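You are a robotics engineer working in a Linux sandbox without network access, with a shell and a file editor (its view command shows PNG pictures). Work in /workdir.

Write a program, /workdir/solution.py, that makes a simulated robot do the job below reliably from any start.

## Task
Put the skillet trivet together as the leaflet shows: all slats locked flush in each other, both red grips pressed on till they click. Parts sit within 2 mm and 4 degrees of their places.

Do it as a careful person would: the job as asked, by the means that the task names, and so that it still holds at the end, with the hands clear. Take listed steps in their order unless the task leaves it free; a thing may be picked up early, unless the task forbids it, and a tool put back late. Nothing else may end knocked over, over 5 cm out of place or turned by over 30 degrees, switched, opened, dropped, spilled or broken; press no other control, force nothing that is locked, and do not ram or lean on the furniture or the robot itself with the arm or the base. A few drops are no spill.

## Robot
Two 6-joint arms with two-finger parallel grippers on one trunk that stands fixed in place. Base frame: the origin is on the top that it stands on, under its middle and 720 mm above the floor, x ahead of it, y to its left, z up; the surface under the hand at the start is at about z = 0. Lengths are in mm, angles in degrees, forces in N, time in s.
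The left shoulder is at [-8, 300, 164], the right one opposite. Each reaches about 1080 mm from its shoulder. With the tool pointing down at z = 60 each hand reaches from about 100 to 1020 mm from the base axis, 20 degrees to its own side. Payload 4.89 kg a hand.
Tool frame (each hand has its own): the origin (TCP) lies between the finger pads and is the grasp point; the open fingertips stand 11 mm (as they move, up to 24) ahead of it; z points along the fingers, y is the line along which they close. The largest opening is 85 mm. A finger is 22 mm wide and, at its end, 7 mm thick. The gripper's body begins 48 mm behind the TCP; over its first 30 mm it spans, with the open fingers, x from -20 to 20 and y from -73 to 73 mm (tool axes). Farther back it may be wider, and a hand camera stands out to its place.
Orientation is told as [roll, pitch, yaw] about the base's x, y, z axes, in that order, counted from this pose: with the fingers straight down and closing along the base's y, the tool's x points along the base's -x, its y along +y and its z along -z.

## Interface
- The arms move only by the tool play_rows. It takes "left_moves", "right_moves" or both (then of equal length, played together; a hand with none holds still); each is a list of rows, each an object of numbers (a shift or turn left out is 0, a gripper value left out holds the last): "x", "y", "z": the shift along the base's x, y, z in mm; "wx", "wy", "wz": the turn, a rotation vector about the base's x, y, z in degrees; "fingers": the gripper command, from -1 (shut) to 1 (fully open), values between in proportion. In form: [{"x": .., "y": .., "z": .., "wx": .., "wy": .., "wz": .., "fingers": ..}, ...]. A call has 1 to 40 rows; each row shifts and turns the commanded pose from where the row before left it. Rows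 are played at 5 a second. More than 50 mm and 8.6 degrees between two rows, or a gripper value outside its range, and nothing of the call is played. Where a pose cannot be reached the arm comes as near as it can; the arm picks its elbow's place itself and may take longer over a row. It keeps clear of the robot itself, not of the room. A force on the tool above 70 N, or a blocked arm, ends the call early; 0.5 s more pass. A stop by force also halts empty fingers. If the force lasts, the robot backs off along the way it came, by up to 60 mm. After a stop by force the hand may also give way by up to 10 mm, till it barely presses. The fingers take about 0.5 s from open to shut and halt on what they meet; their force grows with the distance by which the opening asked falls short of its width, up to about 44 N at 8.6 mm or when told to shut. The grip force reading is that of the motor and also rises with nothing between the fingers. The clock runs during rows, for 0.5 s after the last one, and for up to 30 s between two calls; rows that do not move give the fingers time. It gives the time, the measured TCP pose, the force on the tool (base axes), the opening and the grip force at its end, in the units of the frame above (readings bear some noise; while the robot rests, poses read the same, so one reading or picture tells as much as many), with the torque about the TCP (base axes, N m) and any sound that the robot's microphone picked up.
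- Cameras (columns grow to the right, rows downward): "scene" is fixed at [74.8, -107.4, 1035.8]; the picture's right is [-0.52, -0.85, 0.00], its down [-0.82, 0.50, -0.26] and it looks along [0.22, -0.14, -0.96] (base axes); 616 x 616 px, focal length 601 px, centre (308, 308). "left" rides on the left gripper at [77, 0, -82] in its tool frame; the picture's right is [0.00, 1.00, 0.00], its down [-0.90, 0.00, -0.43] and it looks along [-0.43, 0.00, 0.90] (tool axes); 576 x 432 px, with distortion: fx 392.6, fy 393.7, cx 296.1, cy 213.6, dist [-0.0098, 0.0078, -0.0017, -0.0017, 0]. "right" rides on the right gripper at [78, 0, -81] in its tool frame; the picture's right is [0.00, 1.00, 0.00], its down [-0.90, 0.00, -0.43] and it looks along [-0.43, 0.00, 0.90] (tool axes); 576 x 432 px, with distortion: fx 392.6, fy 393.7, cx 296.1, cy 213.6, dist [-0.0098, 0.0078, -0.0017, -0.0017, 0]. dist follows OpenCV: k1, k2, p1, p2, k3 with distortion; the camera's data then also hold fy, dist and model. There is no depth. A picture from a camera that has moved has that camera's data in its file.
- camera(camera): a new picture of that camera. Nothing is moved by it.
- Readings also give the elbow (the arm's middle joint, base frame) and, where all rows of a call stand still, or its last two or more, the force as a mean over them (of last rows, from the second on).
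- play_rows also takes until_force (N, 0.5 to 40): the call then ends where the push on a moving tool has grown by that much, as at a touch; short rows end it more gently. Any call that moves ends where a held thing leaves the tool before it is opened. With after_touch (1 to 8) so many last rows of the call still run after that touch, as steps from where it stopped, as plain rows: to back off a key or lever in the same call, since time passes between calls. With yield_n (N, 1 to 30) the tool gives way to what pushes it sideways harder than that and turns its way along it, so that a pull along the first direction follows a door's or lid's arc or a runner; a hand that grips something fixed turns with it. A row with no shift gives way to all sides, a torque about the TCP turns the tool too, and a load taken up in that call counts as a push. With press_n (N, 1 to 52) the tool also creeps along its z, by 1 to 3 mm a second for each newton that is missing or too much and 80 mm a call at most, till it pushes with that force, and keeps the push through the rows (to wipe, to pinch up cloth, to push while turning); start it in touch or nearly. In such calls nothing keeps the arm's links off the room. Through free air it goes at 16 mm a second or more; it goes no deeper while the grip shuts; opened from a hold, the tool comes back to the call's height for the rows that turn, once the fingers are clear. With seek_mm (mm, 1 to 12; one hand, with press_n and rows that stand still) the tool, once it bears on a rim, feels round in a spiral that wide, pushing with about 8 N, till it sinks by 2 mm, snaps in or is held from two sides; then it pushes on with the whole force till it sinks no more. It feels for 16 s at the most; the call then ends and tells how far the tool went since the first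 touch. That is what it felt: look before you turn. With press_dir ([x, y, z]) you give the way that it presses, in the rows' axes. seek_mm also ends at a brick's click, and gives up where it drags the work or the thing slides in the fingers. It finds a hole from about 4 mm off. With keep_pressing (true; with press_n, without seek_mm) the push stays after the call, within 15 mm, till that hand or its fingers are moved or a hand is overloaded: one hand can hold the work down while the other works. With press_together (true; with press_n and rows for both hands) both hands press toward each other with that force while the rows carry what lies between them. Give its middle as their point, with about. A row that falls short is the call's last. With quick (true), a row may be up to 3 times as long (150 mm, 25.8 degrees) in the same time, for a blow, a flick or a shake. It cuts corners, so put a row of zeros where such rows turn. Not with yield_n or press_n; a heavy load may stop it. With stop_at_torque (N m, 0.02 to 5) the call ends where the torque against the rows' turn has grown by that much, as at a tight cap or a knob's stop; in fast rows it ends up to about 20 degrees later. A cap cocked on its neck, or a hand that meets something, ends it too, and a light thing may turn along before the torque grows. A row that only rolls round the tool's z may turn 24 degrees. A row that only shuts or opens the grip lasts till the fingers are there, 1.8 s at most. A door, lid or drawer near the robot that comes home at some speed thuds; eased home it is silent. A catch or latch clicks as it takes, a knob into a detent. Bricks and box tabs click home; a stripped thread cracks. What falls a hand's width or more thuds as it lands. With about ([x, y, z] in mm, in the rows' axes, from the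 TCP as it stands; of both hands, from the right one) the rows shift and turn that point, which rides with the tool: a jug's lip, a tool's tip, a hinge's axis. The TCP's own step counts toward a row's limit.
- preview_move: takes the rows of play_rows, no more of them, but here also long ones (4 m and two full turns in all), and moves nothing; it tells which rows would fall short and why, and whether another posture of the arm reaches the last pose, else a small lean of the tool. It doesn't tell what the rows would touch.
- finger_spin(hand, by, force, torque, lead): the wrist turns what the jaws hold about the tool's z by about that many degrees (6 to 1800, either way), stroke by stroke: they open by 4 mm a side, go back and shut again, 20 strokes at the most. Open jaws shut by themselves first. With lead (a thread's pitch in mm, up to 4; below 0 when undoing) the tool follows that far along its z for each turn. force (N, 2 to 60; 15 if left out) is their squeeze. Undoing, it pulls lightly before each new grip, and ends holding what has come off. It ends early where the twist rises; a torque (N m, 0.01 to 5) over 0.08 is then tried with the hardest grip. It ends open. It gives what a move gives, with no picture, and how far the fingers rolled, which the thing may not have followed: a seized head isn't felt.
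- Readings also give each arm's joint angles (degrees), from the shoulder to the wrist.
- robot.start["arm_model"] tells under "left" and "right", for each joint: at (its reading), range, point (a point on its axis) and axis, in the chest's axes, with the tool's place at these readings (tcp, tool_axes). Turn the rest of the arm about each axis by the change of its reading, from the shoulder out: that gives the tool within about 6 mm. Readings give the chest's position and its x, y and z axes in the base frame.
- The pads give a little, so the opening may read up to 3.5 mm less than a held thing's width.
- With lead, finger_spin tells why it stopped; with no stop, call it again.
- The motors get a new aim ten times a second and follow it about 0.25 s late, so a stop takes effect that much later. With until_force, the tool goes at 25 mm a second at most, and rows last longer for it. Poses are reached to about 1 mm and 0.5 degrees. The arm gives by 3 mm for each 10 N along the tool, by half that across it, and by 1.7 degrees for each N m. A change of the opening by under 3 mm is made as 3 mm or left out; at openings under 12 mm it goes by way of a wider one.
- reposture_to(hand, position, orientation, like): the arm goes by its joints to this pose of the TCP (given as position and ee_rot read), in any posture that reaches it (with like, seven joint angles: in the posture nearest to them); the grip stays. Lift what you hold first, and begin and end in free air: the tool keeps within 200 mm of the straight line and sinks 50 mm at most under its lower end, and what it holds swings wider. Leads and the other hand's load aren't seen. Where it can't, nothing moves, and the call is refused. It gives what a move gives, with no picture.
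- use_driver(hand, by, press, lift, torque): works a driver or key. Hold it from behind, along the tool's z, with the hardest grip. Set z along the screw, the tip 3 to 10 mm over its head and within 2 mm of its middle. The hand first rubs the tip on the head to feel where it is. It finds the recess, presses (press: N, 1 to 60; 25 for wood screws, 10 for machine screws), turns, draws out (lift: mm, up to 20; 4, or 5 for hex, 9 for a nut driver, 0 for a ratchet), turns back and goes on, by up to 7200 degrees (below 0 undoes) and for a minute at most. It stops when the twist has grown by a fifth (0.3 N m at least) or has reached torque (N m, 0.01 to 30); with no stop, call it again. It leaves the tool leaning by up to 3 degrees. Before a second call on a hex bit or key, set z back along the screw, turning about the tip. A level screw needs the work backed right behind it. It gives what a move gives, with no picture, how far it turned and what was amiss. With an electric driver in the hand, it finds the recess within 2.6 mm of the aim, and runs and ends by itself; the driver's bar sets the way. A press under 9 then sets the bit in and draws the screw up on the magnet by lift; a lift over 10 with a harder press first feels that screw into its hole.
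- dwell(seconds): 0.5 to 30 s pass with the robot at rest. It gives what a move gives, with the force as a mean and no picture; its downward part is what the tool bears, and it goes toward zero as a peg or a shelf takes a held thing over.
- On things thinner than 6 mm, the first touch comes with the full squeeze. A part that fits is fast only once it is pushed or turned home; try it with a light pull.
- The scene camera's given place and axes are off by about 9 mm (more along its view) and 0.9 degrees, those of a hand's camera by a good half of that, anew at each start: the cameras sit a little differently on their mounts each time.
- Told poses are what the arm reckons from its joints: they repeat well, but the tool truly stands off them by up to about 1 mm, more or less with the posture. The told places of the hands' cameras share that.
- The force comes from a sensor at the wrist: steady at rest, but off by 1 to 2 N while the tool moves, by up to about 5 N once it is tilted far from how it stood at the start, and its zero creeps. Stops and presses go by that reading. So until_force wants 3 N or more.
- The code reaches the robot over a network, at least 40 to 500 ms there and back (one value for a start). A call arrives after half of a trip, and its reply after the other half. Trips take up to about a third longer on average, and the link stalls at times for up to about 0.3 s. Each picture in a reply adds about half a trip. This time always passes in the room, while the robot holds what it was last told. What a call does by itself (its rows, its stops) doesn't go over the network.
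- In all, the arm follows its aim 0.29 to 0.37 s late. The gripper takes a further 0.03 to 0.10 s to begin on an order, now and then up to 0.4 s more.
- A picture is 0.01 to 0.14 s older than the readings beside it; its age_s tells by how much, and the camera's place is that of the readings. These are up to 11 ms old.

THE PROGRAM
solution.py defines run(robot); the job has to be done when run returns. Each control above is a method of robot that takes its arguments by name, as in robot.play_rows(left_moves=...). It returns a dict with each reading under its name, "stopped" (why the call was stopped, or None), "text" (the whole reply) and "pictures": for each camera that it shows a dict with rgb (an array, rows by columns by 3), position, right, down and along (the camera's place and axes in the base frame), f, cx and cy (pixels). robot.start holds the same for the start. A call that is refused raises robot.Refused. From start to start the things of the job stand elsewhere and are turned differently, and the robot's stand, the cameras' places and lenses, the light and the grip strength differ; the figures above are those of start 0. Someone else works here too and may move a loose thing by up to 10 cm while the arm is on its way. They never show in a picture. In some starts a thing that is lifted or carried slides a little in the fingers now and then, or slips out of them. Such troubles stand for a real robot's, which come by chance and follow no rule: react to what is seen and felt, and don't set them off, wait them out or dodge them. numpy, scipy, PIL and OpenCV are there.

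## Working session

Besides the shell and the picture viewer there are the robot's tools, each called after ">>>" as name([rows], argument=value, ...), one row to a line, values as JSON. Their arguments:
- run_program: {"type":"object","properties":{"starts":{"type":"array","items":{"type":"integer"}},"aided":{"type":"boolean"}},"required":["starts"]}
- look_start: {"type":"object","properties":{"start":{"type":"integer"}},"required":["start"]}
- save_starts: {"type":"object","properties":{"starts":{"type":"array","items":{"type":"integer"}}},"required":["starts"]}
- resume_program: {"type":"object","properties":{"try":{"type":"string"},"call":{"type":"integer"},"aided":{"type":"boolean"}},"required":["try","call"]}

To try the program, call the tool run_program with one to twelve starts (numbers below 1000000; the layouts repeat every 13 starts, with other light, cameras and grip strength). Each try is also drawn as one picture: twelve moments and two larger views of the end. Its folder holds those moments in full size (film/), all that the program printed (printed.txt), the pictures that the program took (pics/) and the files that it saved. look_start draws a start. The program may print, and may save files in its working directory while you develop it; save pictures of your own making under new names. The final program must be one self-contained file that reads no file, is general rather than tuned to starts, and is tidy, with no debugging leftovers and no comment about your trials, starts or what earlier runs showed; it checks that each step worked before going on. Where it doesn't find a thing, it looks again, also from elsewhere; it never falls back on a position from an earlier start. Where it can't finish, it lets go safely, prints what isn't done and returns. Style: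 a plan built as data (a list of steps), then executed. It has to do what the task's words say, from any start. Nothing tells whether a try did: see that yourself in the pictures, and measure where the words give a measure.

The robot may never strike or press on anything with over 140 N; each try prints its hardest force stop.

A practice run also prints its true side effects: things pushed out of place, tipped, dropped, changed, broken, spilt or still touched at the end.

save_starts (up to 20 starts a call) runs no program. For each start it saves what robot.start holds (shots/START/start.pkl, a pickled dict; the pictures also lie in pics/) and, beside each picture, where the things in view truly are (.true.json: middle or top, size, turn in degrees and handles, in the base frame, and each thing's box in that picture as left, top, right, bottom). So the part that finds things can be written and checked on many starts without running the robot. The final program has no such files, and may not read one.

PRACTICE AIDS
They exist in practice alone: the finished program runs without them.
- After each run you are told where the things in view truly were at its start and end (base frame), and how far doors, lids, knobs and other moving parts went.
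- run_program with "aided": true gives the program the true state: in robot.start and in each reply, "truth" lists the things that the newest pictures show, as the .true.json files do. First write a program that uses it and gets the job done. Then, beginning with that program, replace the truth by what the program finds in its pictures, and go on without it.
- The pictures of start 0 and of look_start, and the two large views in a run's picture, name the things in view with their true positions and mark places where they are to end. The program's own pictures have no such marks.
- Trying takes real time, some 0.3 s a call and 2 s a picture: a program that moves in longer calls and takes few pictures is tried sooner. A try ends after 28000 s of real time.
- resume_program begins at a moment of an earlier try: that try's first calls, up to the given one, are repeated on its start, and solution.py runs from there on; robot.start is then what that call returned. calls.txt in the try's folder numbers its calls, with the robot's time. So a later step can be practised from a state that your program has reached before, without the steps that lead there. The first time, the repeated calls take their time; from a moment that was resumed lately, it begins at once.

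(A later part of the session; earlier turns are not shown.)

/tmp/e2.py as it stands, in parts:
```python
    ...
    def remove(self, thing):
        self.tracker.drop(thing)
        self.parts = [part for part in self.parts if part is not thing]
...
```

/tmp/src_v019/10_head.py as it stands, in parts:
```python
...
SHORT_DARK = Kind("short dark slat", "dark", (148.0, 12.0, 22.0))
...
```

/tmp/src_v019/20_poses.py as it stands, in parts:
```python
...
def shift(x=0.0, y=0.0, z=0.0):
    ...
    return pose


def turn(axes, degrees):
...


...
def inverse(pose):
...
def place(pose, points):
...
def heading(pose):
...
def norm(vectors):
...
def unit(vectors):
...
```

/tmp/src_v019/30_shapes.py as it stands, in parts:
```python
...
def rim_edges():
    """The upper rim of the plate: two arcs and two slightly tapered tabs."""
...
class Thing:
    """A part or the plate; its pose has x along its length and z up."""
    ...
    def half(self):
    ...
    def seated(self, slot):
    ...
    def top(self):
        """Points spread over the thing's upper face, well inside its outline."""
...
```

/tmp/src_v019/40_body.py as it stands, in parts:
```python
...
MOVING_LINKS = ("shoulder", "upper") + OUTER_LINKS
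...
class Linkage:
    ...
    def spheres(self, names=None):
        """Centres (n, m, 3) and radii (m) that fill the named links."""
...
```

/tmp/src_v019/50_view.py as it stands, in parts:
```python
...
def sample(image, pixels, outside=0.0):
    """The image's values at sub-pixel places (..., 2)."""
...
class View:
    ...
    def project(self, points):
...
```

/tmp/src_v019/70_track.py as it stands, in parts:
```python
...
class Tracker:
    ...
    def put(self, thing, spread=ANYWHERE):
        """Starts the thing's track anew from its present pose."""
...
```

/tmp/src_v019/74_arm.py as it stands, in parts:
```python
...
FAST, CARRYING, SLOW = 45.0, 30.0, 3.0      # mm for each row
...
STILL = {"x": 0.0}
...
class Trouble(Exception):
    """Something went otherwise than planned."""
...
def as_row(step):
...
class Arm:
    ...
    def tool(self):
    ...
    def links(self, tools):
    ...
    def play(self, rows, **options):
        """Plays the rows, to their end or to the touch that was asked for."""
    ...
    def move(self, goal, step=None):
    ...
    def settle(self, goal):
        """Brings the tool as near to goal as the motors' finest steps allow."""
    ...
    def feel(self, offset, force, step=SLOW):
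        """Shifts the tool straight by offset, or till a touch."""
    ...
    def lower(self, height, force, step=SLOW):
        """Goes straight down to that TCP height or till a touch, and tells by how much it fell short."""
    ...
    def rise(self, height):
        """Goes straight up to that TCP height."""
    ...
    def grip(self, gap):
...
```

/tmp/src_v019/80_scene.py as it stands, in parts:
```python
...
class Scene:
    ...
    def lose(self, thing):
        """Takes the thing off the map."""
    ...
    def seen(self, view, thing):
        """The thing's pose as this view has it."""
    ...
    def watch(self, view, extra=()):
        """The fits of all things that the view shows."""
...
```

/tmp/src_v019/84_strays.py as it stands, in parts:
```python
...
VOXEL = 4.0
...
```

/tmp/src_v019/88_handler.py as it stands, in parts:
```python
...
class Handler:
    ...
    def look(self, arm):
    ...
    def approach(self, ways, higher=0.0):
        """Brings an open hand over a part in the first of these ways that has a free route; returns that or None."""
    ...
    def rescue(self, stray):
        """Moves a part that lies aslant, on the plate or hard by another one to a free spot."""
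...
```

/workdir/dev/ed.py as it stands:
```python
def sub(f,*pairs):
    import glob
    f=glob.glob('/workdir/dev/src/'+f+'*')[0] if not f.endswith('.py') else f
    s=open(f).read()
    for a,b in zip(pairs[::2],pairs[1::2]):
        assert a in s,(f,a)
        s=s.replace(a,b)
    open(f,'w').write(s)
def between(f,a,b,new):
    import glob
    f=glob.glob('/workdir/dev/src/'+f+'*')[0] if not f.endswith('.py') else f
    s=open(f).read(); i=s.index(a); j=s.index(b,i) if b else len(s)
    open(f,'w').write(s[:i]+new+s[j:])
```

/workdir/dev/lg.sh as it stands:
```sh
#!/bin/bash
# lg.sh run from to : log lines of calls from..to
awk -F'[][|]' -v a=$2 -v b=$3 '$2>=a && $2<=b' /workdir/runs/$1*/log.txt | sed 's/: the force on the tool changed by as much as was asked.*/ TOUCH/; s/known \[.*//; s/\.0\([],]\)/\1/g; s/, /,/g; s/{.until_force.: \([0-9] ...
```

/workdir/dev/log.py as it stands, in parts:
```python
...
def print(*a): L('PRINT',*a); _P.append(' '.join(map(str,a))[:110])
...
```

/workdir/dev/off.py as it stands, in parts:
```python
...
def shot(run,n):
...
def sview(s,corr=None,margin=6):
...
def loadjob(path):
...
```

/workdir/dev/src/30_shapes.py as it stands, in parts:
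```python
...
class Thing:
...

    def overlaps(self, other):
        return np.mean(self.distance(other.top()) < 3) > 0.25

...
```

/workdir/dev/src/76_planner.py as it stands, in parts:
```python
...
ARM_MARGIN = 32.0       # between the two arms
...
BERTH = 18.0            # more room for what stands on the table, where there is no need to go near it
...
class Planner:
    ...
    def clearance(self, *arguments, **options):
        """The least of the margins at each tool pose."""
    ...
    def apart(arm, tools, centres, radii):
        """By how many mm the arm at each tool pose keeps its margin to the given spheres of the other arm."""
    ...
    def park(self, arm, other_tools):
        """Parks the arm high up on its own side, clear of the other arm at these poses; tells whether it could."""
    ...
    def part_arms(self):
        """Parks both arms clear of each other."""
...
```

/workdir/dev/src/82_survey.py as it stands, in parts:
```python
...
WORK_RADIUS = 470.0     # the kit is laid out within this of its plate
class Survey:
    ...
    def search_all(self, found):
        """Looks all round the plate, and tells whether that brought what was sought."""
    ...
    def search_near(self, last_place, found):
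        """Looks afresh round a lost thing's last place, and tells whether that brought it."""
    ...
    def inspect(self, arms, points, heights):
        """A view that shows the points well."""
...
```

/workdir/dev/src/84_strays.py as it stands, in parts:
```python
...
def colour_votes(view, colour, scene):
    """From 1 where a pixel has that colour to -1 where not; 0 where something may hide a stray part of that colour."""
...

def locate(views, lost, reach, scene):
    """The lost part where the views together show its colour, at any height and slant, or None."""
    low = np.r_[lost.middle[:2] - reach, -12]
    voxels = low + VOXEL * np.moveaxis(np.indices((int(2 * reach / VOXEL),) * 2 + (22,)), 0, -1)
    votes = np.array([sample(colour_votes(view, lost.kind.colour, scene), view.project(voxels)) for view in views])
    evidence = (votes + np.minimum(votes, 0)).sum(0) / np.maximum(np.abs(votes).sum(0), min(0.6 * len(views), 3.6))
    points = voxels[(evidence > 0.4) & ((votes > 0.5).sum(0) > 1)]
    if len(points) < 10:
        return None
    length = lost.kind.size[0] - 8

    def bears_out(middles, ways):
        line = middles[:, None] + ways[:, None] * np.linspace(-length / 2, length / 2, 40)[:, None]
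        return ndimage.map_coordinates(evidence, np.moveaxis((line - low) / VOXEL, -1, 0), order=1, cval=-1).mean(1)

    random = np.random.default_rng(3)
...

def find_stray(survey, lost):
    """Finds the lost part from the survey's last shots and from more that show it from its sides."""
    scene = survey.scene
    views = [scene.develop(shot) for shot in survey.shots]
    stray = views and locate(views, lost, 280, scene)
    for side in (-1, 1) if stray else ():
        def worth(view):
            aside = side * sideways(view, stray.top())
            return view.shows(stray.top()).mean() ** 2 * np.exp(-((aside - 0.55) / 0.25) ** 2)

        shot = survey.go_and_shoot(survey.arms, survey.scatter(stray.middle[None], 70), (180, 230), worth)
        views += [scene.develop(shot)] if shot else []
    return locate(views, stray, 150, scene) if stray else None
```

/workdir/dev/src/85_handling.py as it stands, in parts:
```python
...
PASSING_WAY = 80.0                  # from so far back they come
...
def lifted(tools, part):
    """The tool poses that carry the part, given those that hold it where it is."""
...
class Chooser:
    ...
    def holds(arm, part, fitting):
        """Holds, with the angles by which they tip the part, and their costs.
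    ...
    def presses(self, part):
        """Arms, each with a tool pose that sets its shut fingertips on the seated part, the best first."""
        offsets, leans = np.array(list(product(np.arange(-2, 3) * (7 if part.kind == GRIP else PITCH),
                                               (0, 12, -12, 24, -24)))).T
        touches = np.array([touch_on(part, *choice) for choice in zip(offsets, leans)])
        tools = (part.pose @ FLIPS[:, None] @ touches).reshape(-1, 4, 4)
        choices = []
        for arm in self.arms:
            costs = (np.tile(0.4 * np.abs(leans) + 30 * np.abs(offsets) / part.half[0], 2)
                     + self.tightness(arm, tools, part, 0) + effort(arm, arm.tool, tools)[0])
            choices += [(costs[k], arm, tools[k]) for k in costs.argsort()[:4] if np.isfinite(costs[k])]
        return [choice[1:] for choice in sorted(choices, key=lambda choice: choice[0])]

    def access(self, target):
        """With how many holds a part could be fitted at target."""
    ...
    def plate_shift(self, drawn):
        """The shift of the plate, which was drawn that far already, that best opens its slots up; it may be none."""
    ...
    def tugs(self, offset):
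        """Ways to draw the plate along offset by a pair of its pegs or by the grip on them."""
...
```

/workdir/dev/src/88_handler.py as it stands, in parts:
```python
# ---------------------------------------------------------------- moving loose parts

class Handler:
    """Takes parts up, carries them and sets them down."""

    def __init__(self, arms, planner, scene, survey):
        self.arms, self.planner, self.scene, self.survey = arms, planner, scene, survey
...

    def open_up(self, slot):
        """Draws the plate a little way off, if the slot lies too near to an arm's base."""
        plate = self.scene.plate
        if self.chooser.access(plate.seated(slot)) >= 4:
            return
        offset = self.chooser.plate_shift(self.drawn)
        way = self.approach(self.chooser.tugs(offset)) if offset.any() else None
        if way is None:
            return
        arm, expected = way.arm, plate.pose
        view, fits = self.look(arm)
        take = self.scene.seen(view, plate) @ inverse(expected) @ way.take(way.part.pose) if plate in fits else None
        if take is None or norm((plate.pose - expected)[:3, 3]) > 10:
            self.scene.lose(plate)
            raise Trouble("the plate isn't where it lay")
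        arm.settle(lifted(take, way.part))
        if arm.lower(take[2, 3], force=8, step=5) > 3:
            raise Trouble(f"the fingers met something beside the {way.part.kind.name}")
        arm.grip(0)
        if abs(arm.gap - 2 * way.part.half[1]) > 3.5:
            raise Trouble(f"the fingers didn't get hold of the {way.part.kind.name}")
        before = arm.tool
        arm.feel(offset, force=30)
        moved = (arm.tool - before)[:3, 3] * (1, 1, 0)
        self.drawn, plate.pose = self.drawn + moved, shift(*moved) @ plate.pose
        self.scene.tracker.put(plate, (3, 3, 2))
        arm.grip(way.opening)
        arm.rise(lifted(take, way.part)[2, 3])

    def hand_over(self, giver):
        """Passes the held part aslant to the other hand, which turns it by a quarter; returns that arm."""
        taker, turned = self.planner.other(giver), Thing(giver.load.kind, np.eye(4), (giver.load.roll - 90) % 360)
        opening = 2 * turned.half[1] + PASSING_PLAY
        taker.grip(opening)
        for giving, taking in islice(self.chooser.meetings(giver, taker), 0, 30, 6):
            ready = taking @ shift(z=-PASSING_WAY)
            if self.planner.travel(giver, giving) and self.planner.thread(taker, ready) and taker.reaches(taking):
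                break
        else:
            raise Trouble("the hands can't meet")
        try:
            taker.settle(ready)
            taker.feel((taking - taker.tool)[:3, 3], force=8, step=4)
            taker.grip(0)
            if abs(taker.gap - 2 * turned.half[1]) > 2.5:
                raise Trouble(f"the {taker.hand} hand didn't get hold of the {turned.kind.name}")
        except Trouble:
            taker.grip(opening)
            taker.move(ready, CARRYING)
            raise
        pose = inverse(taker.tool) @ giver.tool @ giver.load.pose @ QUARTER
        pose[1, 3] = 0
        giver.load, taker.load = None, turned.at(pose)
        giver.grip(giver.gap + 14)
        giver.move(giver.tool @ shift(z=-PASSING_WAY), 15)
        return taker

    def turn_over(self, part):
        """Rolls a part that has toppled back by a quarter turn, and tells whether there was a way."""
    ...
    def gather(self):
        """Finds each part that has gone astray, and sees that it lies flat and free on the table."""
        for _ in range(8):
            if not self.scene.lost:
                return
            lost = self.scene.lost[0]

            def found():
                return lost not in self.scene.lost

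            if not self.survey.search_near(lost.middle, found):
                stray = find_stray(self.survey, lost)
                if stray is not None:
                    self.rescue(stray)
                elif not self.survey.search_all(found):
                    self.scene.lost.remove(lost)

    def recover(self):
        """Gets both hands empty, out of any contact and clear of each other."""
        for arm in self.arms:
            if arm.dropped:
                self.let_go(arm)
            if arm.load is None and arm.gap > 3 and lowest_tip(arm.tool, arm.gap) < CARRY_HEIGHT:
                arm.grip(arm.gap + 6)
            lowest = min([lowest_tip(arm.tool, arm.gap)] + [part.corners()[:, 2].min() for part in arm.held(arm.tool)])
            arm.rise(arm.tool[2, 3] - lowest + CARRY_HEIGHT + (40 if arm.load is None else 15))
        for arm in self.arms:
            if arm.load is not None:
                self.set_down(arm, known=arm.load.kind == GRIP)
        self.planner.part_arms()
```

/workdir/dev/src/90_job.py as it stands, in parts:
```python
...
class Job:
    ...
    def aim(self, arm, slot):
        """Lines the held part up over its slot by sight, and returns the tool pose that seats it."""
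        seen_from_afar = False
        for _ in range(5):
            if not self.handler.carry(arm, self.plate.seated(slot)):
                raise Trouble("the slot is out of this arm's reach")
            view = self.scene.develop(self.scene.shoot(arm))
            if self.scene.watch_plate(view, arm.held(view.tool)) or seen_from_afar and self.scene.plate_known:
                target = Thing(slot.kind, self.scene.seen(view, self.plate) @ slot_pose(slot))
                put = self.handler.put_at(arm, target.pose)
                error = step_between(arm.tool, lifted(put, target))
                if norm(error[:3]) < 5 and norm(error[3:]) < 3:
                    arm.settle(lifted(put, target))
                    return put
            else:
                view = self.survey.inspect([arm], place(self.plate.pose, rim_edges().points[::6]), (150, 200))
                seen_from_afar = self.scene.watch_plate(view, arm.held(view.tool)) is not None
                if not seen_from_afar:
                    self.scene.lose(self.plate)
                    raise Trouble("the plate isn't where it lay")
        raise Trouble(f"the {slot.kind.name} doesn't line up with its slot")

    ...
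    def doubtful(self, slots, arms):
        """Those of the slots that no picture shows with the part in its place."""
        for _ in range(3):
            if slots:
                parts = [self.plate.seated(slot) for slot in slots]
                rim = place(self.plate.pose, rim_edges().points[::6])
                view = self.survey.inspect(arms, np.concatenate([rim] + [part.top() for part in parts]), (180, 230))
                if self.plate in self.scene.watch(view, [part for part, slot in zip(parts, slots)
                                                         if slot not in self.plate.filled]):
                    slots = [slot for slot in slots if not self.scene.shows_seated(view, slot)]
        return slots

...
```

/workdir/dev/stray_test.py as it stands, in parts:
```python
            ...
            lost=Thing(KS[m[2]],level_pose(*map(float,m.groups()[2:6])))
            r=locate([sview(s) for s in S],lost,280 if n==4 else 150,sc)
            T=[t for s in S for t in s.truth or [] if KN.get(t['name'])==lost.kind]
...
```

```bash
cd /workdir; python3 - <<'E'
exec(open('/workdir/dev/ed.py').read())
between('84',"def locate(","    if len(points) < 10",'''def locate(views, lost, centre, reach, scene):
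    """The lost part where the views together show its colour round centre, at any height and slant, or None."""
    low = np.r_[centre[:2] - reach, -12]
    voxels = low + VOXEL * np.moveaxis(np.indices((int(2 * reach / VOXEL),) * 2 + (22,)), 0, -1)
    pro = contra = 0
    for view in views:
        votes = sample(colour_votes(view, lost.kind.colour, scene), view.project(voxels))
        pro, contra = pro + np.maximum(votes, 0), contra - np.minimum(votes, 0)
    evidence = (pro - 2 * contra) / np.maximum(pro + contra, min(0.6 * len(views), 3.6))
    points = voxels[(evidence > 0.4) & (pro > 1.2)]
''')
sub('84',"def find_stray(survey, lost):","def find_stray(survey, lost, centre, reach):","locate(views, lost, 280, scene)","locate(views, lost, centre, reach, scene)","locate(views, stray, 150, scene)","locate(views, stray, stray.middle, 150, scene)")
between('88',"            if not self.survey.search_near(lost.middle, found):","    def recover",'''            if self.survey.search_near(lost.middle, found):
                continue
            stray = find_stray(self.survey, lost, lost.middle, 280)
            if stray is None and not self.survey.search_all(found):
                stray = find_stray(self.survey, lost, self.scene.plate.middle, WORK_RADIUS + 60)
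                if stray is None:
                    self.scene.lost.remove(lost)
            if stray is not None:
                self.rescue(stray)

''')
sub('/workdir/dev/stray_test.py',"lost,280 if","lost,lost.middle,280 if")
E
cat > /tmp/l6.py <<'E'
exec(open('/workdir/dev/off.py').read())
run='019_start14'; j=loadjob(f'/workdir/runs/{run}/end.pkl')
S=[shot(run,k) for k in range(105,127)]; t=time.time()
r=locate([sview(s) for s in S],Thing(SHORT_DARK,np.eye(4)),j.plate.middle,530,j.scene); print(r and (r.middle,heading(r.pose)),time.time()-t)
E
OMP_NUM_THREADS=1 python3 /tmp/l6.py; grep -n "PLATE_SHIFT" runs/019*/log.txt | cut -c1-100; n=$(grep -m1 "PLATE_SHIFT \[ *-\?[1-9]" runs/019_start13/log.txt | sed 's/^\[\([0-9]*\)|.*/\1/'); W=190 dev/lg.sh 019_start13 $n $((n+50)) | grep -v "park \|parts \|route"
```

```text
(array([ 390.97, -103.54,   20.62]), np.float64(37.630004880117674)) 5.272686719894409
runs/019_start13/log.txt:602:[463|712] PLATE_SHIFT [17.32 10.    0.  ] 0.7s
runs/019_start13/log.txt:655:[508|776] PLATE_SHIFT [10.   17.32  0.  ] 0.5s
runs/019_start21/log.txt:2857:[769|1558] PLATE_SHIFT [17.32 10.    0.  ] 0.6s
[463|712] SHOT 59 right [404.2,-313,230.3,-0.3,-0.1,155.9]
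[463|712]    plate 0.56 1.00 p(311.8,-295.3,4.0)@11.2 err[0.8,-0.3,0.2] 
[463|712] CHECK 11 True 1.00 0.86 ends 2,0 [-0.66  0.19 -0.03 -0.    0.02  0.1 ]
[463|712] STEP seat part 13,a red grip
[463|712] PLATE_SHIFT [17.32 10.    0.  ] 0.7s
[464|715]   l 3  [473.3,72.4,379.6] [0.1,0,-44] F [0.2,0.2,1.6] gap 70.8  
[466|718]   r 8  [513.2,-500.2,379.9] [-0.2,0.1,128.5] F [-1,-0.1,0] gap 0.0  
[468|721]   l 12  [451.9,-267.7,68.5] [0,0.2,11.2] F [1.2,1,1.6] gap 70.8  
[470|721] SHOT 60 left [451.9,-267.7,68.5,0,0.2,11.2]
[470|721]    plate 0.16 1.00 p(311.5,-295.3,4.0)@11.2 err[0.5,-0.3,0.2] 
[471|724]   l 8 uf8 [452.1,-267.3,30.2] [-0.1,0.2,11.1] F [0.6,0.6,1.5] gap 70.8  
[472|726]   l 3  [452,-267,30.1] [0,0.2,11.1] F [0.2,1.2,1.5] gap 55.9  
[473|728]   l 7 uf30 [463.8,-260.1,29.5] [-0.1,0.9,10.9] F [-13.1,-6,1.5] gap 55.9  
[474|730]   l 3  [463.8,-260.1,29.5] [-0.1,0.9,10.9] F [-0.1,-0.1,1.3] gap 71.5  
[475|731]   l 3  [469.5,-257.8,68.8] [0.1,0.2,11.4] F [0.8,0.3,0.7] gap 71.5  
[476|733]   l 3  [469.4,-257.8,68.8] [-0.1,-0.3,11.4] F [0.7,0.5,0.6] gap 35.5  
[478|737]   r 13  [304.2,-129.3,499.9] [0.3,0,128.5] F [-0.7,-0.7,-1.1] gap 0.0  
[480|739]   l 6  [510.6,-70.3,148.8] [0.1,0.2,10.9] F [0.7,0.4,0.8] gap 35.5  
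[482|741]   l 5  [576.3,24.2,77.7] [-0.1,0,24.2] F [-0.2,-0.1,1.4] gap 35.5  
[484|741] SHOT 61 left [576.3,24.2,77.7,-0.1,0,24.2]
[484|741]    plate None 
[484|741]    - rg(558.5,15.7,10.0)@24.4 lost 1
[485|744]   l 10 uf8 [577,23.8,32.6] [-0.1,0,24.2] F [0.1,-0.1,1.5] gap 35.5  
[486|746]   l 3  [576.9,23.8,32.2] [-0.1,0,24.2] F [0.2,0,3.4] gap 22.1  
[487|747]   l 3  [576.6,24.1,78] [-0.1,0,24.2] F [0,0.2,0.6] gap 22.1  
[487|747] PICKED left rg(558.5,15.7,10.0)@24.4 cost 25.7 grasp [20,0,21.9,0,0,0] open 36
[489|750]   r 6  [162.6,-137.9,619.5] [0.1,0.1,148.5] F [0.1,-0.8,-0.4] gap 0.0  
[491|752]   l 4  [515.6,0.2,87.7] [0.2,0.2,24.7] F [0.4,0.2,0.5] gap 22.1  
[493|756]   l 19  [186.7,-335.6,77.9] [-0.5,-0.3,-78.9] F [0.6,0.7,0.7] gap 22.1  
[495|756] SHOT 62 left [186.7,-335.6,77.9,-0.5,-0.3,-78.9]
[495|756]    plate 0.13 1.00 p(315.3,-293.1,4.0)@12.7 err[0.3,-0.1,-0.3] 
[495|756] PRINT seat part 13,a red grip: the slot is out of this arm's reach
[496|758]   l 2  [186.5,-336,94.1] [-0.3,-0.3,-78.8] F [0.3,0.2,-0.2] gap 22.1  
[498|761]   l 8  [128.3,-250.4,78.2] [-0.2,0.2,-131.7] F [0.8,-0.2,0.8] gap 22.1  
[500|761] SHOT 63 left [128.3,-250.4,78.2,-0.2,0.2,-131.7]
[500|761]    plate 0.08 1.00 p(315.2,-293.5,4.0)@12.6 err[0.2,-0.5,-0.4] 
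[500|761] LOOKS_FREE True 0.1s
[501|765]   l 16 uf12 [128.1,-250.6,32.2] [-0.1,0.1,-131.7] F [-0.4,1.2,5.7] gap 22.1  
[501|765]    miss rg(141.4,-235.6,10.0)@-131.7 lost 1
[502|767]   l 3  [128.1,-250.6,32.2] [-0.1,0.1,-131.7] F [0.3,0.3,1.5] gap 36.0  
[503|769]   l 3  [128.2,-250.6,68.8] [-0.1,0.1,-131.7] F [0.5,0.6,0.4] gap 36.0  
[504|770]   l 2  [128.2,-250.3,70.9] [-0.1,0.1,-131.7] F [0.3,0.3,0.3] gap 36.0  
[504|770]    + rg(141.4,-235.6,10.0)@-131.7 err[-0.6,-0.6,0.3]
[504|770] SET_DOWN  0.2s
[506|774]   l 18  [528,150.2,380.1] [0,0,-77.5] F [0.7,-0.1,0.3] gap 36.0  
[508|776]   r 2  [161.7,-138.6,620.4] [-0.3,-0.1,148.5] F [-0.9,-0.9,-0.3] gap 0.0  
[508|776] RECOVER  0.4s
[508|776] PLATE_SHIFT [10.   17.32  0.  ] 0.5s
[509|778]   l 3  [527.9,150,380] [0.1,0,-77.5] F [0.6,-0.3,0.5] gap 71.3  
[511|782]   l 15  [450.7,-263.4,70.3] [0,-14.8,12.6] F [1.4,0.1,1.4] gap 71.3  
[513|782] SHOT 64 left [450.7,-263.4,70.3,-0,-14.8,12.6]
[513|782]    plate 0.13 1.00 p(315.2,-293.4,4.0)@12.7 err[0.2,-0.4,-0.3] 
```

```bash
cd /workdir; python3 - <<'E'
exec(open('/workdir/dev/ed.py').read())
between('88',"    def open_up(","    def hand_over",'''    def tug(self, offset):
        """Draws the plate along by about offset, and tells whether there was a way."""
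        plate, pull = self.scene.plate, offset + TUG_GIVE * unit(offset)
        way = self.approach(self.chooser.tugs(pull))
        if way is None:
            return False
        arm, before = way.arm, plate.pose
        view, fits = self.look(arm)
        if plate not in fits or norm((plate.pose - before)[:3, 3]) > 10:
            self.scene.lose(plate)
            raise Trouble("the plate isn't where it lay")
        take = self.scene.seen(view, plate) @ inverse(before) @ way.take(way.part.pose)
        arm.settle(lifted(take, way.part))
        if arm.lower(take[2, 3], force=8, step=5) > 3:
            raise Trouble(f"the fingers met something beside the {way.part.kind.name}")
        arm.grip(0)
        if abs(arm.gap - 2 * way.part.half[1]) > 3.5:
            raise Trouble(f"the fingers didn't get hold of the {way.part.kind.name}")
        arm.feel(pull, force=35)
        arm.move(arm.tool @ shift(*inverse(arm.tool)[:3, :3] @ (-TUG_GIVE / 2 * unit(offset))), SLOW)
        arm.grip(way.opening)
        arm.rise(lifted(take, way.part)[2, 3])
        plate.pose = shift(*offset) @ plate.pose
        self.scene.tracker.put(plate, (6, 6, 3))
        self.scene.watch(self.survey.inspect([arm], plate.rim(), (180, 230)))
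        self.drawn += (plate.pose - before)[:3, 3]
        return self.scene.plate_known

    def open_up(self, slot):
        """Draws the plate a little way off, if the slot lies too near to an arm's base."""
        for _ in range(2):
            if self.chooser.access(self.scene.plate.seated(slot)) < 4:
                offset = self.chooser.plate_shift(self.drawn)
                if not (offset.any() and self.tug(offset)):
                    break

''')
sub('88',"        arm.move(arm.tool @ shift(*inverse(arm.tool)[:3, :3] @ (-TUG_GIVE / 2 * unit(offset))), SLOW)\n","        arm.play([as_row(-TUG_GIVE / 3 * unit(offset))] * 2 + [STILL])\n",
"# ---------------------------------------------------------------- moving loose parts\n\n","# ---------------------------------------------------------------- moving loose parts\n\nTUG_GIVE = 13.0         # by so much the arm and the fingers give before the plate slides\n\n\n")
sub('30',"    def overlaps(self, other):",'''    def rim(self):
        """Points round the plate."""
        return place(self.pose, rim_edges().points[::6])

    def overlaps(self, other):''')
sub('90',"place(self.plate.pose, rim_edges().points[::6]), (150, 200)","self.plate.rim(), (150, 200)",
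"""                rim = place(self.plate.pose, rim_edges().points[::6])
                view = self.survey.inspect(arms, np.concatenate([rim] + [part.top() for part in parts]), (180, 230))
""","""                points = np.concatenate([self.plate.rim()] + [part.top() for part in parts])
                view = self.survey.inspect(arms, points, (180, 230))
""")
E
grep -E "STEP|PRINT|STAGING|NO PICK|HAND_OVER|SET_DOWN|RESCUE|CLEAR|TURN_OVER|PLATE_SHIFT" runs/019_start21/log.txt | sed -n '8,200p' | cut -c1-110 | sed 's/seat part //'
```

```text
[81|163] STEP 1, a long pale slat
[110|218] STEP 2, a long pale slat
[143|281] STEP 3, a long pale slat
[176|350] STEP 4, a long pale slat
[183|362] PRINT 4, a long pale slat: the long pale slat isn't where it lay
[227|439] STEP 5, a short pale slat
[252|484] STEP 6, a short pale slat
[252|484] NO PICK 0
[252|484] STAGING sps(126.0,-587.6,11.0)@-17.6 [('right', 31, 'sps(280.8,-98.6,11.0)@51.1'), ('right', 31, 'sp
[272|525] SET_DOWN  0.2s
[301|579] STEP 7, a long dark slat
[336|645] STEP 8, a long dark slat
[366|697] STEP 9, a long dark slat
[405|770] STEP 10, a long dark slat
[444|841] STEP 11, a short dark slat
[479|902] STEP 12, a short dark slat
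[497|938] PRINT 12, a short dark slat: the short dark slat slipped out of the right hand
[520|971] NO PICK 0
[540|1014] HAND_OVER  0.8s
[737|1506] SET_DOWN  377.9s
[737|1506] TURN_OVER True 380.1s
[769|1558] STEP 13, a red grip
[769|1558] PLATE_SHIFT [17.32 10.    0.  ] 0.6s
[799|1616] PRINT 13, a red grip: the red grip slipped out of the left hand
[838|1687] SET_DOWN  0.2s
[838|1687] NO PICK 0
[838|1687] STAGING rg(551.5,-606.8,10.0)@-6.0 [('right', 78, 'rg(334.2,-515.4,10.0)@77.4'), ('right', 78, 'rg(
[857|1725] SET_DOWN  0.2s
[892|1787] STEP 14, a red grip
[892|1787] NO PICK 0
[915|1841] HAND_OVER  0.6s
[954|1891] SET_DOWN  15.9s
[954|1891] TURN_OVER True 18.6s
[954|1891] NO PICK 0
[977|1936] HAND_OVER  0.7s
[981|1951] PRINT 14, a red grip: the red grip slipped out of the right hand
[1025|2028] STEP look the trivet over
[1032|2038] PRINT The trivet is put together.
```

```bash
cd /workdir; W=150 dev/lg.sh 019_start21 536 575 | grep -v "parts " | awk '!(/route/ && c++>8)' | head -50; echo ...; W=150 dev/lg.sh 019_start21 541 740 | awk '{print $2,$3,$4}' | sed 's/\[.*//' | sort | uniq -c | sort -rn | head -8;  W=150 dev/lg.sh 019_start21 722 738 | grep -v "parts \|route" 
```

```text
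[537|1008]   r 21 uf8 [406.8,61.1,93.8] [-44.8,0,-60] F [0.3,0.5,-1.6] gap 42.4  
[538|1010]   r 3  [406.9,61.1,93.8] [-44.8,-0.1,-60.1] F [0.2,0.9,-1.2] gap 12.0  
[539|1012]   l 3  [421.1,-25.8,96.1] [45,0,-60.2] F [-1.4,-0.5,1] gap 35.9  
[540|1014]   l 7  [387.6,-44.9,135.1] [45,0,-60.2] F [-1,-0.2,1] gap 35.9  
[540|1014] HAND_OVER  0.8s
[540|1014]   route left [600,419.9,380,0,0,-5.4] None True 0.1s
[540|1014]   route left [642.6,207.8,500,0,0,34.6] None True 0.3s
[540|1014]   route left [412.4,124.2,620,0,0,-45.4] None True 0.1s
[540|1014]   route left [139.9,-33.1,620,0,0,-85.4] None True 0.1s
[540|1014]   park left False 0.9s
[540|1014]   route left [596.9,109.9,380,0,0,-35.4] None True 0.2s
[540|1014]   route left [600,419.9,380,0,0,-5.4] None True 0.3s
[540|1014]   route left [473.7,72.8,500,0,0,14.6] None True 0.1s
[540|1014]   route left [139.9,-33.1,620,0,0,-85.4] None True 0.1s
[540|1014]   park left False 0.8s
[540|1014]   route left [600,419.9,380,0,0,-5.4] None True 0.3s
[541|1014] PREVIEW left hand would fall short: row 1,2,3,4,5,6,7,8,9,10,11 (row 1: the arm would meet the other arm; short by 11.0 mm and 5.0 degrees;
[541|1014]   park left False 1.0s
[541|1014]   park left False 0.8s
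[541|1014]   park left False 1.5s
[541|1014]   park left False 1.3s
[541|1014]   park left False 1.0s
[542|1014] PREVIEW left hand would fall short: row 1,2,3,4,5,6,7,8,9,10,11,12,13,14,15,16 (row 1: the arm would meet the other arm; short by 6.0 mm an
[543|1014] PREVIEW left hand would fall short: row 1,2,3,4,5,6,7 (row 1: the arm would meet the other arm; short by 4.0 mm and 6.0 degrees; another po
[543|1014]   park left False 1.0s
[543|1014]   park left False 1.1s
[543|1014]   park left False 0.6s
[544|1014] PREVIEW left hand would fall short: row 1,2,3,4,5,6,7,8,9,10,11,12,13,14,15,16 (row 1: the arm would meet the other arm; short by 6.0 mm an
[544|1014]   park left False 1.2s
[545|1014] PREVIEW left hand would fall short: row 1,2,3,4,5,6,7,8,9,10,11,12,13,14,15,16 (row 1: the arm would meet the other arm; short by 6.0 mm an
[546|1014] PREVIEW left hand would fall short: row 1,2,3,4,5,6,7,8,9,10,11,12,13,14,15,16 (row 1: the arm would meet the other arm; short by 6.0 mm an
[546|1014]   park left False 1.2s
[547|1014] PREVIEW left hand would fall short: row 1,2,3,4,5,6,7,8,9,10,11,12,13 (row 1: the arm would meet the other arm; short by 7.0 mm and 5.0 deg
[547|1014]   park left False 1.0s
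[548|1014] PREVIEW left hand would fall short: row 1,2,3,4,5,6,7,8,9,10,11,12,13,14,15,16 (row 1: the arm would meet the other arm; short by 6.0 mm an
[548|1014]   park left False 0.6s
[548|1014]   park left False 1.2s
[549|1014] PREVIEW left hand would fall short: row 1,2,3,4,5,6,7 (row 1: the arm would meet the other arm; short by 4.0 mm and 5.0 degrees; another po
[549|1014]   park left False 0.9s
[549|1014]   park left False 1.5s
[549|1014]   park left False 1.2s
[549|1014]   park left False 0.9s
[549|1014]   park left False 1.0s
[549|1014]   park left False 1.1s
[549|1014]   park left False 0.9s
[549|1014]   park left False 1.6s
[549|1014]   park left False 1.1s
[549|1014]   park left False 1.0s
[550|1014] PREVIEW left hand would fall short: row 1,2,3,4,5,6,7,8,9,10,11,12 (row 1: the arm would meet the other arm; short by 9.0 mm and 5.0 degree
[550|1014]   park left False 0.9s
...
   1492 route left 
    361 park left False
    186 PREVIEW left hand
     51 route right 
      2 r 3 
      1 r 8 
      1 r 23 
      1 r 18 uf12
[722|1014] PREVIEW left hand would fall short: row 1,2,3,4,5,6,7,8,9,10,11,12,13,14,15,16 (row 1: the arm would meet the other arm; short by 6.0 mm an
[722|1014]   park left False 1.0s
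[723|1014] PREVIEW left hand would fall short: row 1,2,3,4,5,6,7,8,9,10,11,12,13,14,15,16 (row 1: the arm would meet the other arm; short by 6.0 mm an
[723|1014]   park left False 1.2s
[723|1014]   park left False 1.1s
[723|1014]   park left False 0.7s
[724|1014] PREVIEW left hand would fall short: row 1,2,3 (row 1: the arm would meet the other arm; short by 16.0 mm and 5.0 degrees; another posture o
[724|1014]   park left False 1.4s
[724|1014]   park left False 1.0s
[724|1014]   park left False 1.6s
[724|1014]   park left False 0.7s
[725|1014] PREVIEW left hand would fall short: row 1,2,3,4,5,6,7,8,9,10,11,12,13,14,15,16 (row 1: the arm would meet the other arm; short by 6.0 mm an
[725|1014]   park left False 1.2s
[725|1014]   park left False 1.0s
[725|1014]   park left False 1.0s
[725|1014]   park left False 0.7s
[725|1014]   park left False 1.5s
[725|1014]   park left False 0.8s
[725|1014]   park left False 0.9s
[726|1014] PREVIEW left hand would fall short: row 1,2,3,4,5,6,7,8,9,10,11,12,13 (row 1: the arm would meet the other arm; short by 12.0 mm and 5.0 de
[726|1014]   park left False 0.6s
[726|1014]   park left False 1.4s
[728|1485]   r 10  [427.5,21.7,340.6] [-45,0,-44.9] F [0.5,0.5,-2.6] gap 12.0  
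[730|1490]   r 16  [333.4,-312.3,179.9] [0.1,24.1,-28.4] F [-0.8,0,0] gap 12.0  
[732|1496]   r 23  [445.2,-212.9,76.1] [0.1,-0.5,119.8] F [-0.2,-0.3,0] gap 12.0  
[734|1496] SHOT 67 right [445.2,-212.9,76.1,0.1,-0.5,119.8]
[734|1496]    plate 0.13 1.00 p(287.5,-320,4.0)@-0.6 err[0.5,0,0.4] 
[734|1496] LOOKS_FREE True 0.1s
[735|1502]   r 18 uf12 [445.7,-212.3,31.2] [0.1,-0.7,119.7] F [-0.2,-0.5,1.3] gap 12.0 stopped in row 18 (right hand) TOUCH
[735|1502]    miss sds(414.9,-158.3,11.6)@-60.3 lost 1
[736|1504]   r 3  [445.6,-212.2,31.2] [0,-0.2,119.7] F [-0.2,-0.8,0.2] gap 26.0  
[737|1506]   r 3  [445,-212.4,71.9] [-0.1,-0.2,119.7] F [-0.3,-0.1,-0.9] gap 26.0  
[737|1506] SET_DOWN  377.9s
[737|1506] TURN_OVER True 380.1s
```

```bash
cd /workdir; W=140 dev/lg.sh 019_start21 769 1010 | grep -v "parts \|route\|park \|plate \|SHOT" | grep -E "PICKED|PRINT|miss|\+ rg|- rg|HAND|SET_DOWN|STAG|NO PICK|AIM|PRESS|STEP|uf" | cut -c1-130
```

```text
[769|1558] STEP seat part 13,a red grip
[780|1579]   r 8 uf8 [430.9,-321.4,30.5] [0.2,0,-0.7] F [-0.2,-0.3,0.6] gap 71.2  
[782|1584]   r 7 uf30 [444.5,-312.7,29.2] [0,0.8,-0.8] F [-14,-4.2,1.1] gap 56.1  
[792|1604]    - rg(445.8,-73.6,10.0)@-83.4 lost 1
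[793|1607]   l 10 uf8 [443.5,-50.1,33.6] [0.2,10.1,96.7] F [-1,0.3,0.6] gap 35.9  
[795|1610] PICKED left rg(445.8,-73.6,10.0)@-83.4 cost 28.0 grasp [-23.5,0,23.5,0,10,180] open 36
[799|1616] PRINT seat part 13,a red grip: the red grip slipped out of the left hand
[799|1616]    miss rg(340.6,-193.7,55.3)@-86.4 lost 1
[816|1642]    + rg(354.9,-148.7,10.0)@-58.9 err[-90.1,-75.7,24.1]
[827|1666]    - rg(355,-148.4,10.0)@-58.9 lost 1
[828|1669]   l 10 uf8 [366.9,-169.3,34.2] [0.2,10.3,-59.2] F [-1.2,-0.2,0.1] gap 35.9  
[830|1672] PICKED left rg(355,-148.4,10.0)@-58.9 cost 35.1 grasp [23.5,0,23.5,0,10,0] open 36
[835|1681]   l 16 uf12 [384.1,-163,34.6] [-0.1,9.8,-10.2] F [-1.5,0.8,5] gap 22.1  
[835|1681]    miss rg/180(360.7,-158.8,10.1)@-10.2 lost 1
[838|1687]    + rg/180(360.7,-158.8,10.0)@-10.2 err[0.7,0.2,-0.2]
[838|1687] SET_DOWN  0.2s
[838|1687] NO PICK 0
[838|1687] STAGING rg(551.5,-606.8,10.0)@-6.0 [('right',78,'rg(334.2,-515.4,10.0)@77.4'),('right',78,'rg(334.2,-515.4,10.0)@77.4')
[847|1703]    - rg(551.5,-606.8,10.0)@-6.1 lost 1
[848|1708]   r 10 uf8 [568.8,-608.9,28.4] [0,0.1,-6.1] F [-0.3,-0.4,0.5] gap 36.3  
[850|1711] PICKED right rg(551.5,-606.8,10.0)@-6.1 cost 77.7 grasp [17.3,0,18.4,0,0,0] open 36
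[855|1721]   r 16 uf12 [331,-532.8,28.4] [0.2,-0.1,-102.9] F [-0.3,-0.5,0.6] gap 22.1  
[855|1721]    miss rg(335,-515.8,10.0)@-102.9 lost 1
[857|1725]    + rg(335,-515.8,10.0)@-102.9 err[-0,-0.8,0.1]
[857|1725] SET_DOWN  0.2s
[871|1749]    - rg(335.3,-515.4,10.0)@-103.1 lost 1
[872|1752]   l 10 uf8 [341.8,-489.9,33.8] [-0.3,19.9,76.9] F [-1.6,1,0.2] gap 35.9  
[874|1756] PICKED left rg(335.3,-515.4,10.0)@-103.1 cost 33.4 grasp [-26.8,0,24.3,0,20,180] open 36
[882|1767] AIM 12 [149.4,-296,41.8,0,20,92] now [149.3,-295.3,79.9,-0.1,20,92]
[883|1771]   l 14 uf12 [149.3,-296.1,42.8] [-0.1,20.3,92] F [-1.8,0.6,5] gap 22.1  
[883|1771]    miss rg(150.3,-322.4,18.9)@-88.0 lost 1
[891|1785]   l 20 uf20 [150.7,-323.3,54.2] [-0.1,23.9,92] F [-1.7,0.7,1] gap 0.0 stopped in row 16 (left hand) TOUCH
[892|1787] PRESS left True
[892|1787] STEP seat part 14,a red grip
[892|1787] NO PICK 0
[902|1806]    - rg/180(360.2,-158.8,10.0)@-10.3 lost 1
[903|1809]   r 10 uf8 [390.4,-164.5,31.3] [0,15.1,-10.2] F [-0.5,-0.2,0.1] gap 35.9  
[905|1812] PICKED right rg/180(360.2,-158.8,10.0)@-10.3 cost 12.9 grasp [31.2,0,20.5,0,15,0] open 36
[912|1835]   l 20 uf8 [273.7,-106.5,93.1] [-45.1,-0.2,-119.8] F [-1.3,1,-0.4] gap 50.4  
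[915|1841] HAND_OVER  0.6s
[952|1887]   l 16 uf12 [274.5,-110,31.6] [0,-0.2,-127.6] F [-2.1,1.6,4.1] gap 19.9  
[952|1887]    miss rg/90(291.8,-87.6,11.0)@52.3 lost 1
[954|1891]    + rg/90(291.8,-87.6,11.0)@52.3 err[-0.2,0.4,0.3]
[954|1891] SET_DOWN  15.9s
[954|1891] NO PICK 0
[962|1902]    - rg/90(291.5,-88.3,11.0)@52.5 lost 1
[963|1905]   l 10 uf8 [272.4,-112.2,30.4] [0,15.2,-127.6] F [-1.2,0.1,0.3] gap 34.4  
[965|1908] PICKED left rg/90(291.5,-88.3,11.0)@52.5 cost 12.8 grasp [-31.2,0,19.6,0,15,180] open 34
[974|1929]   r 21 uf8 [305.6,8.9,93] [-45,0.2,-139.9] F [-1.2,-2,1.2] gap 52.1  
[977|1936] HAND_OVER  0.7s
[981|1951] PRINT seat part 14,a red grip: the red grip slipped out of the right hand
[981|1951]    miss rg(288.1,2.7,54.5)@-37.4 lost 1
[1000|1983]    + rg(307.6,-7.1,10.0)@-53.5 err[0.6,0.9,0.5]
[1005|1990]    - rg(307.5,-7.4,10.0)@-53.5 lost 1
[1006|1994]   r 10 uf8 [295.7,9.2,31.6] [-0.1,-0.2,126.5] F [-0.2,0.1,0.8] gap 35.9  
[1008|1998] PICKED right rg(307.5,-7.4,10.0)@-53.5 cost 5.9 grasp [-20,0,21.9,0,0,180] open 36
```

```bash
cd /workdir; python3 - <<'E'
exec(open('/workdir/dev/ed.py').read())
between('85',"        choices = []\n        for hold, hold_cost in zip(holds[:4]","",'''        towards_giver = (places @ turn("x", -45))[:, :3, 2] @ unit(giver.shoulder - taker.shoulder)
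        costs += 30 * np.maximum(0.3 - towards_giver, 0)
        choices = []
        for hold, hold_cost in zip(holds[:4], hold_costs):
            takings = places @ turn("x", 45) @ hold
            margin = np.min([margins] + [self.planner.clearance(taker, tools, taker.gap, berth=3 * BERTH)
                                         for tools in (takings, takings @ shift(z=-PASSING_WAY))], axis=0)
            choices += [(hold_cost + costs[k] + max(12 - margin[k], 0), givings[k], takings[k])
                        for k in np.flatnonzero(margin > 0)]
        for _, giving, taking in sorted(choices, key=lambda choice: choice[0]):
            rival = giver.spheres(giving[None], MOVING_LINKS)
            drawn_back = giver.links(giving @ shift(z=-PASSING_WAY))
            if (self.planner.apart(taker, (taking @ shift(z=-PASSING_WAY))[None], *rival)[0] > -6
                    and taker.links(taking).clearance(rival[0][None], rival[1])[0] > ARM_MARGIN
                    and taker.links(taking).clearance(*drawn_back.spheres(MOVING_LINKS))[0] > 2 * ARM_MARGIN):
                yield giving, taking
''')
sub('88',"""        giver.move(giver.tool @ shift(z=-PASSING_WAY), 15)
""","""        giver.move(giver.tool @ shift(z=-PASSING_WAY), 15)
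        if not self.planner.park(giver, taker.tool[None]):
            self.planner.part_arms()
""")
E
W=150 dev/lg.sh 019_start22 262 282 | grep -v "parts \|route\|park "; W=150 dev/lg.sh 019_start19 188 200 | grep -v "parts \|route\|park "
```

```text
[263|457]   r 5  [338.7,-411.1,229.8] [0.1,12,108.3] F [0.1,0.4,-0.5] gap 0.0  
[264|457] SHOT 38 right [338.7,-411.1,229.8,0.1,12,108.3]
[264|457]    plate 0.59 0.92 p(272,-359,4.0)@-90.4 err[1,0,-0.4] 
[264|457] CHECK 5 True 1.00 0.99 ends 2,0 [ 0.    0.04  0.03 -0.    0.04  0.01]
[264|457] STEP seat part 7,a long dark slat
[265|460]   l 3  [473.9,72.8,380.3] [-0.3,-0.2,-14.8] F [0.4,0.2,-0.5] gap 26.0  
[267|462]   r 6  [434.6,-353.7,380] [0,0,116.6] F [-0.1,-0.5,0.4] gap 0.0  
[269|466]   l 12  [147.2,-34.4,79] [-0.1,0,-90.5] F [0.6,0,-0.1] gap 26.0  
[271|466] SHOT 39 left [147.2,-34.4,79,-0.1,0,-90.5]
[271|466]    plate None 
[271|466]    - lds(147.2,-68.6,11.0)@89.6 lost 1
[272|469]   l 10 uf8 [147.1,-34.5,33.1] [-0.1,0,-90.4] F [0.2,0.2,0.6] gap 26.0  
[273|471]   l 3  [147.1,-34.5,33] [-0.1,0,-90.4] F [0.1,0.3,0.7] gap 0.0  
[273|471] PRINT seat part 7,a long dark slat: the fingers didn't get hold of the long dark slat
[274|472]   l 4  [147.2,-34.4,110.1] [-0.1,0,-90.4] F [0.6,0.3,-0.7] gap 0.0  
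[276|476]   l 14  [528.1,150.3,379.4] [0,0,-41.2] F [0.3,0.1,-0.3] gap 0.0  
[278|478]   r 2  [434.7,-353.6,379.8] [0,0,116.6] F [0.2,-0.5,0.1] gap 0.0  
[278|478] RECOVER  0.2s
[280|481]   r 3  [440.1,-420.4,379.9] [-0.1,-0.2,106.5] F [0.3,-0.2,0.1] gap 0.0  
[282|485]   l 17  [292.7,-358.9,230.9] [0.3,12.2,-156] F [0.3,1.1,0.3] gap 0.0  
[188|299]   r 5  [455.1,-207.3,309] [0.1,10.9,30.3] F [0.5,-0.9,-0.3] gap 0.0  
[190|302]   r 13  [111.8,-125.8,619.8] [-0.2,-0.1,57.8] F [1,-0.4,0.6] gap 0.0  
[192|306]   l 17  [97.2,-200.6,79] [0,-0.1,-69.4] F [0.4,0.5,0.3] gap 26.1  
[194|306] SHOT 31 left [97.2,-200.6,79,-0,-0.1,-69.4]
[194|306]    plate None 
[194|306]    - sps(97.2,-200.7,11.0)@110.8 lost 1
[195|310]   l 10 uf8 [97.2,-200.8,32.5] [0,0,-69.4] F [0,0.6,0.5] gap 26.1  
[196|311]   l 3  [97.2,-200.8,32.4] [0,0,-69.4] F [0.2,0.6,0.6] gap 0.0  
[196|311] PRINT seat part 5,a short pale slat: the fingers didn't get hold of the short pale slat
[197|313]   l 4  [97.2,-200.2,110.5] [0,0,-69.4] F [0.4,0.5,-0.2] gap 0.0  
[199|317]   l 16  [527.3,150.3,380] [-0.3,0,-12.9] F [0,-0.2,-0.4] gap 0.0  
```

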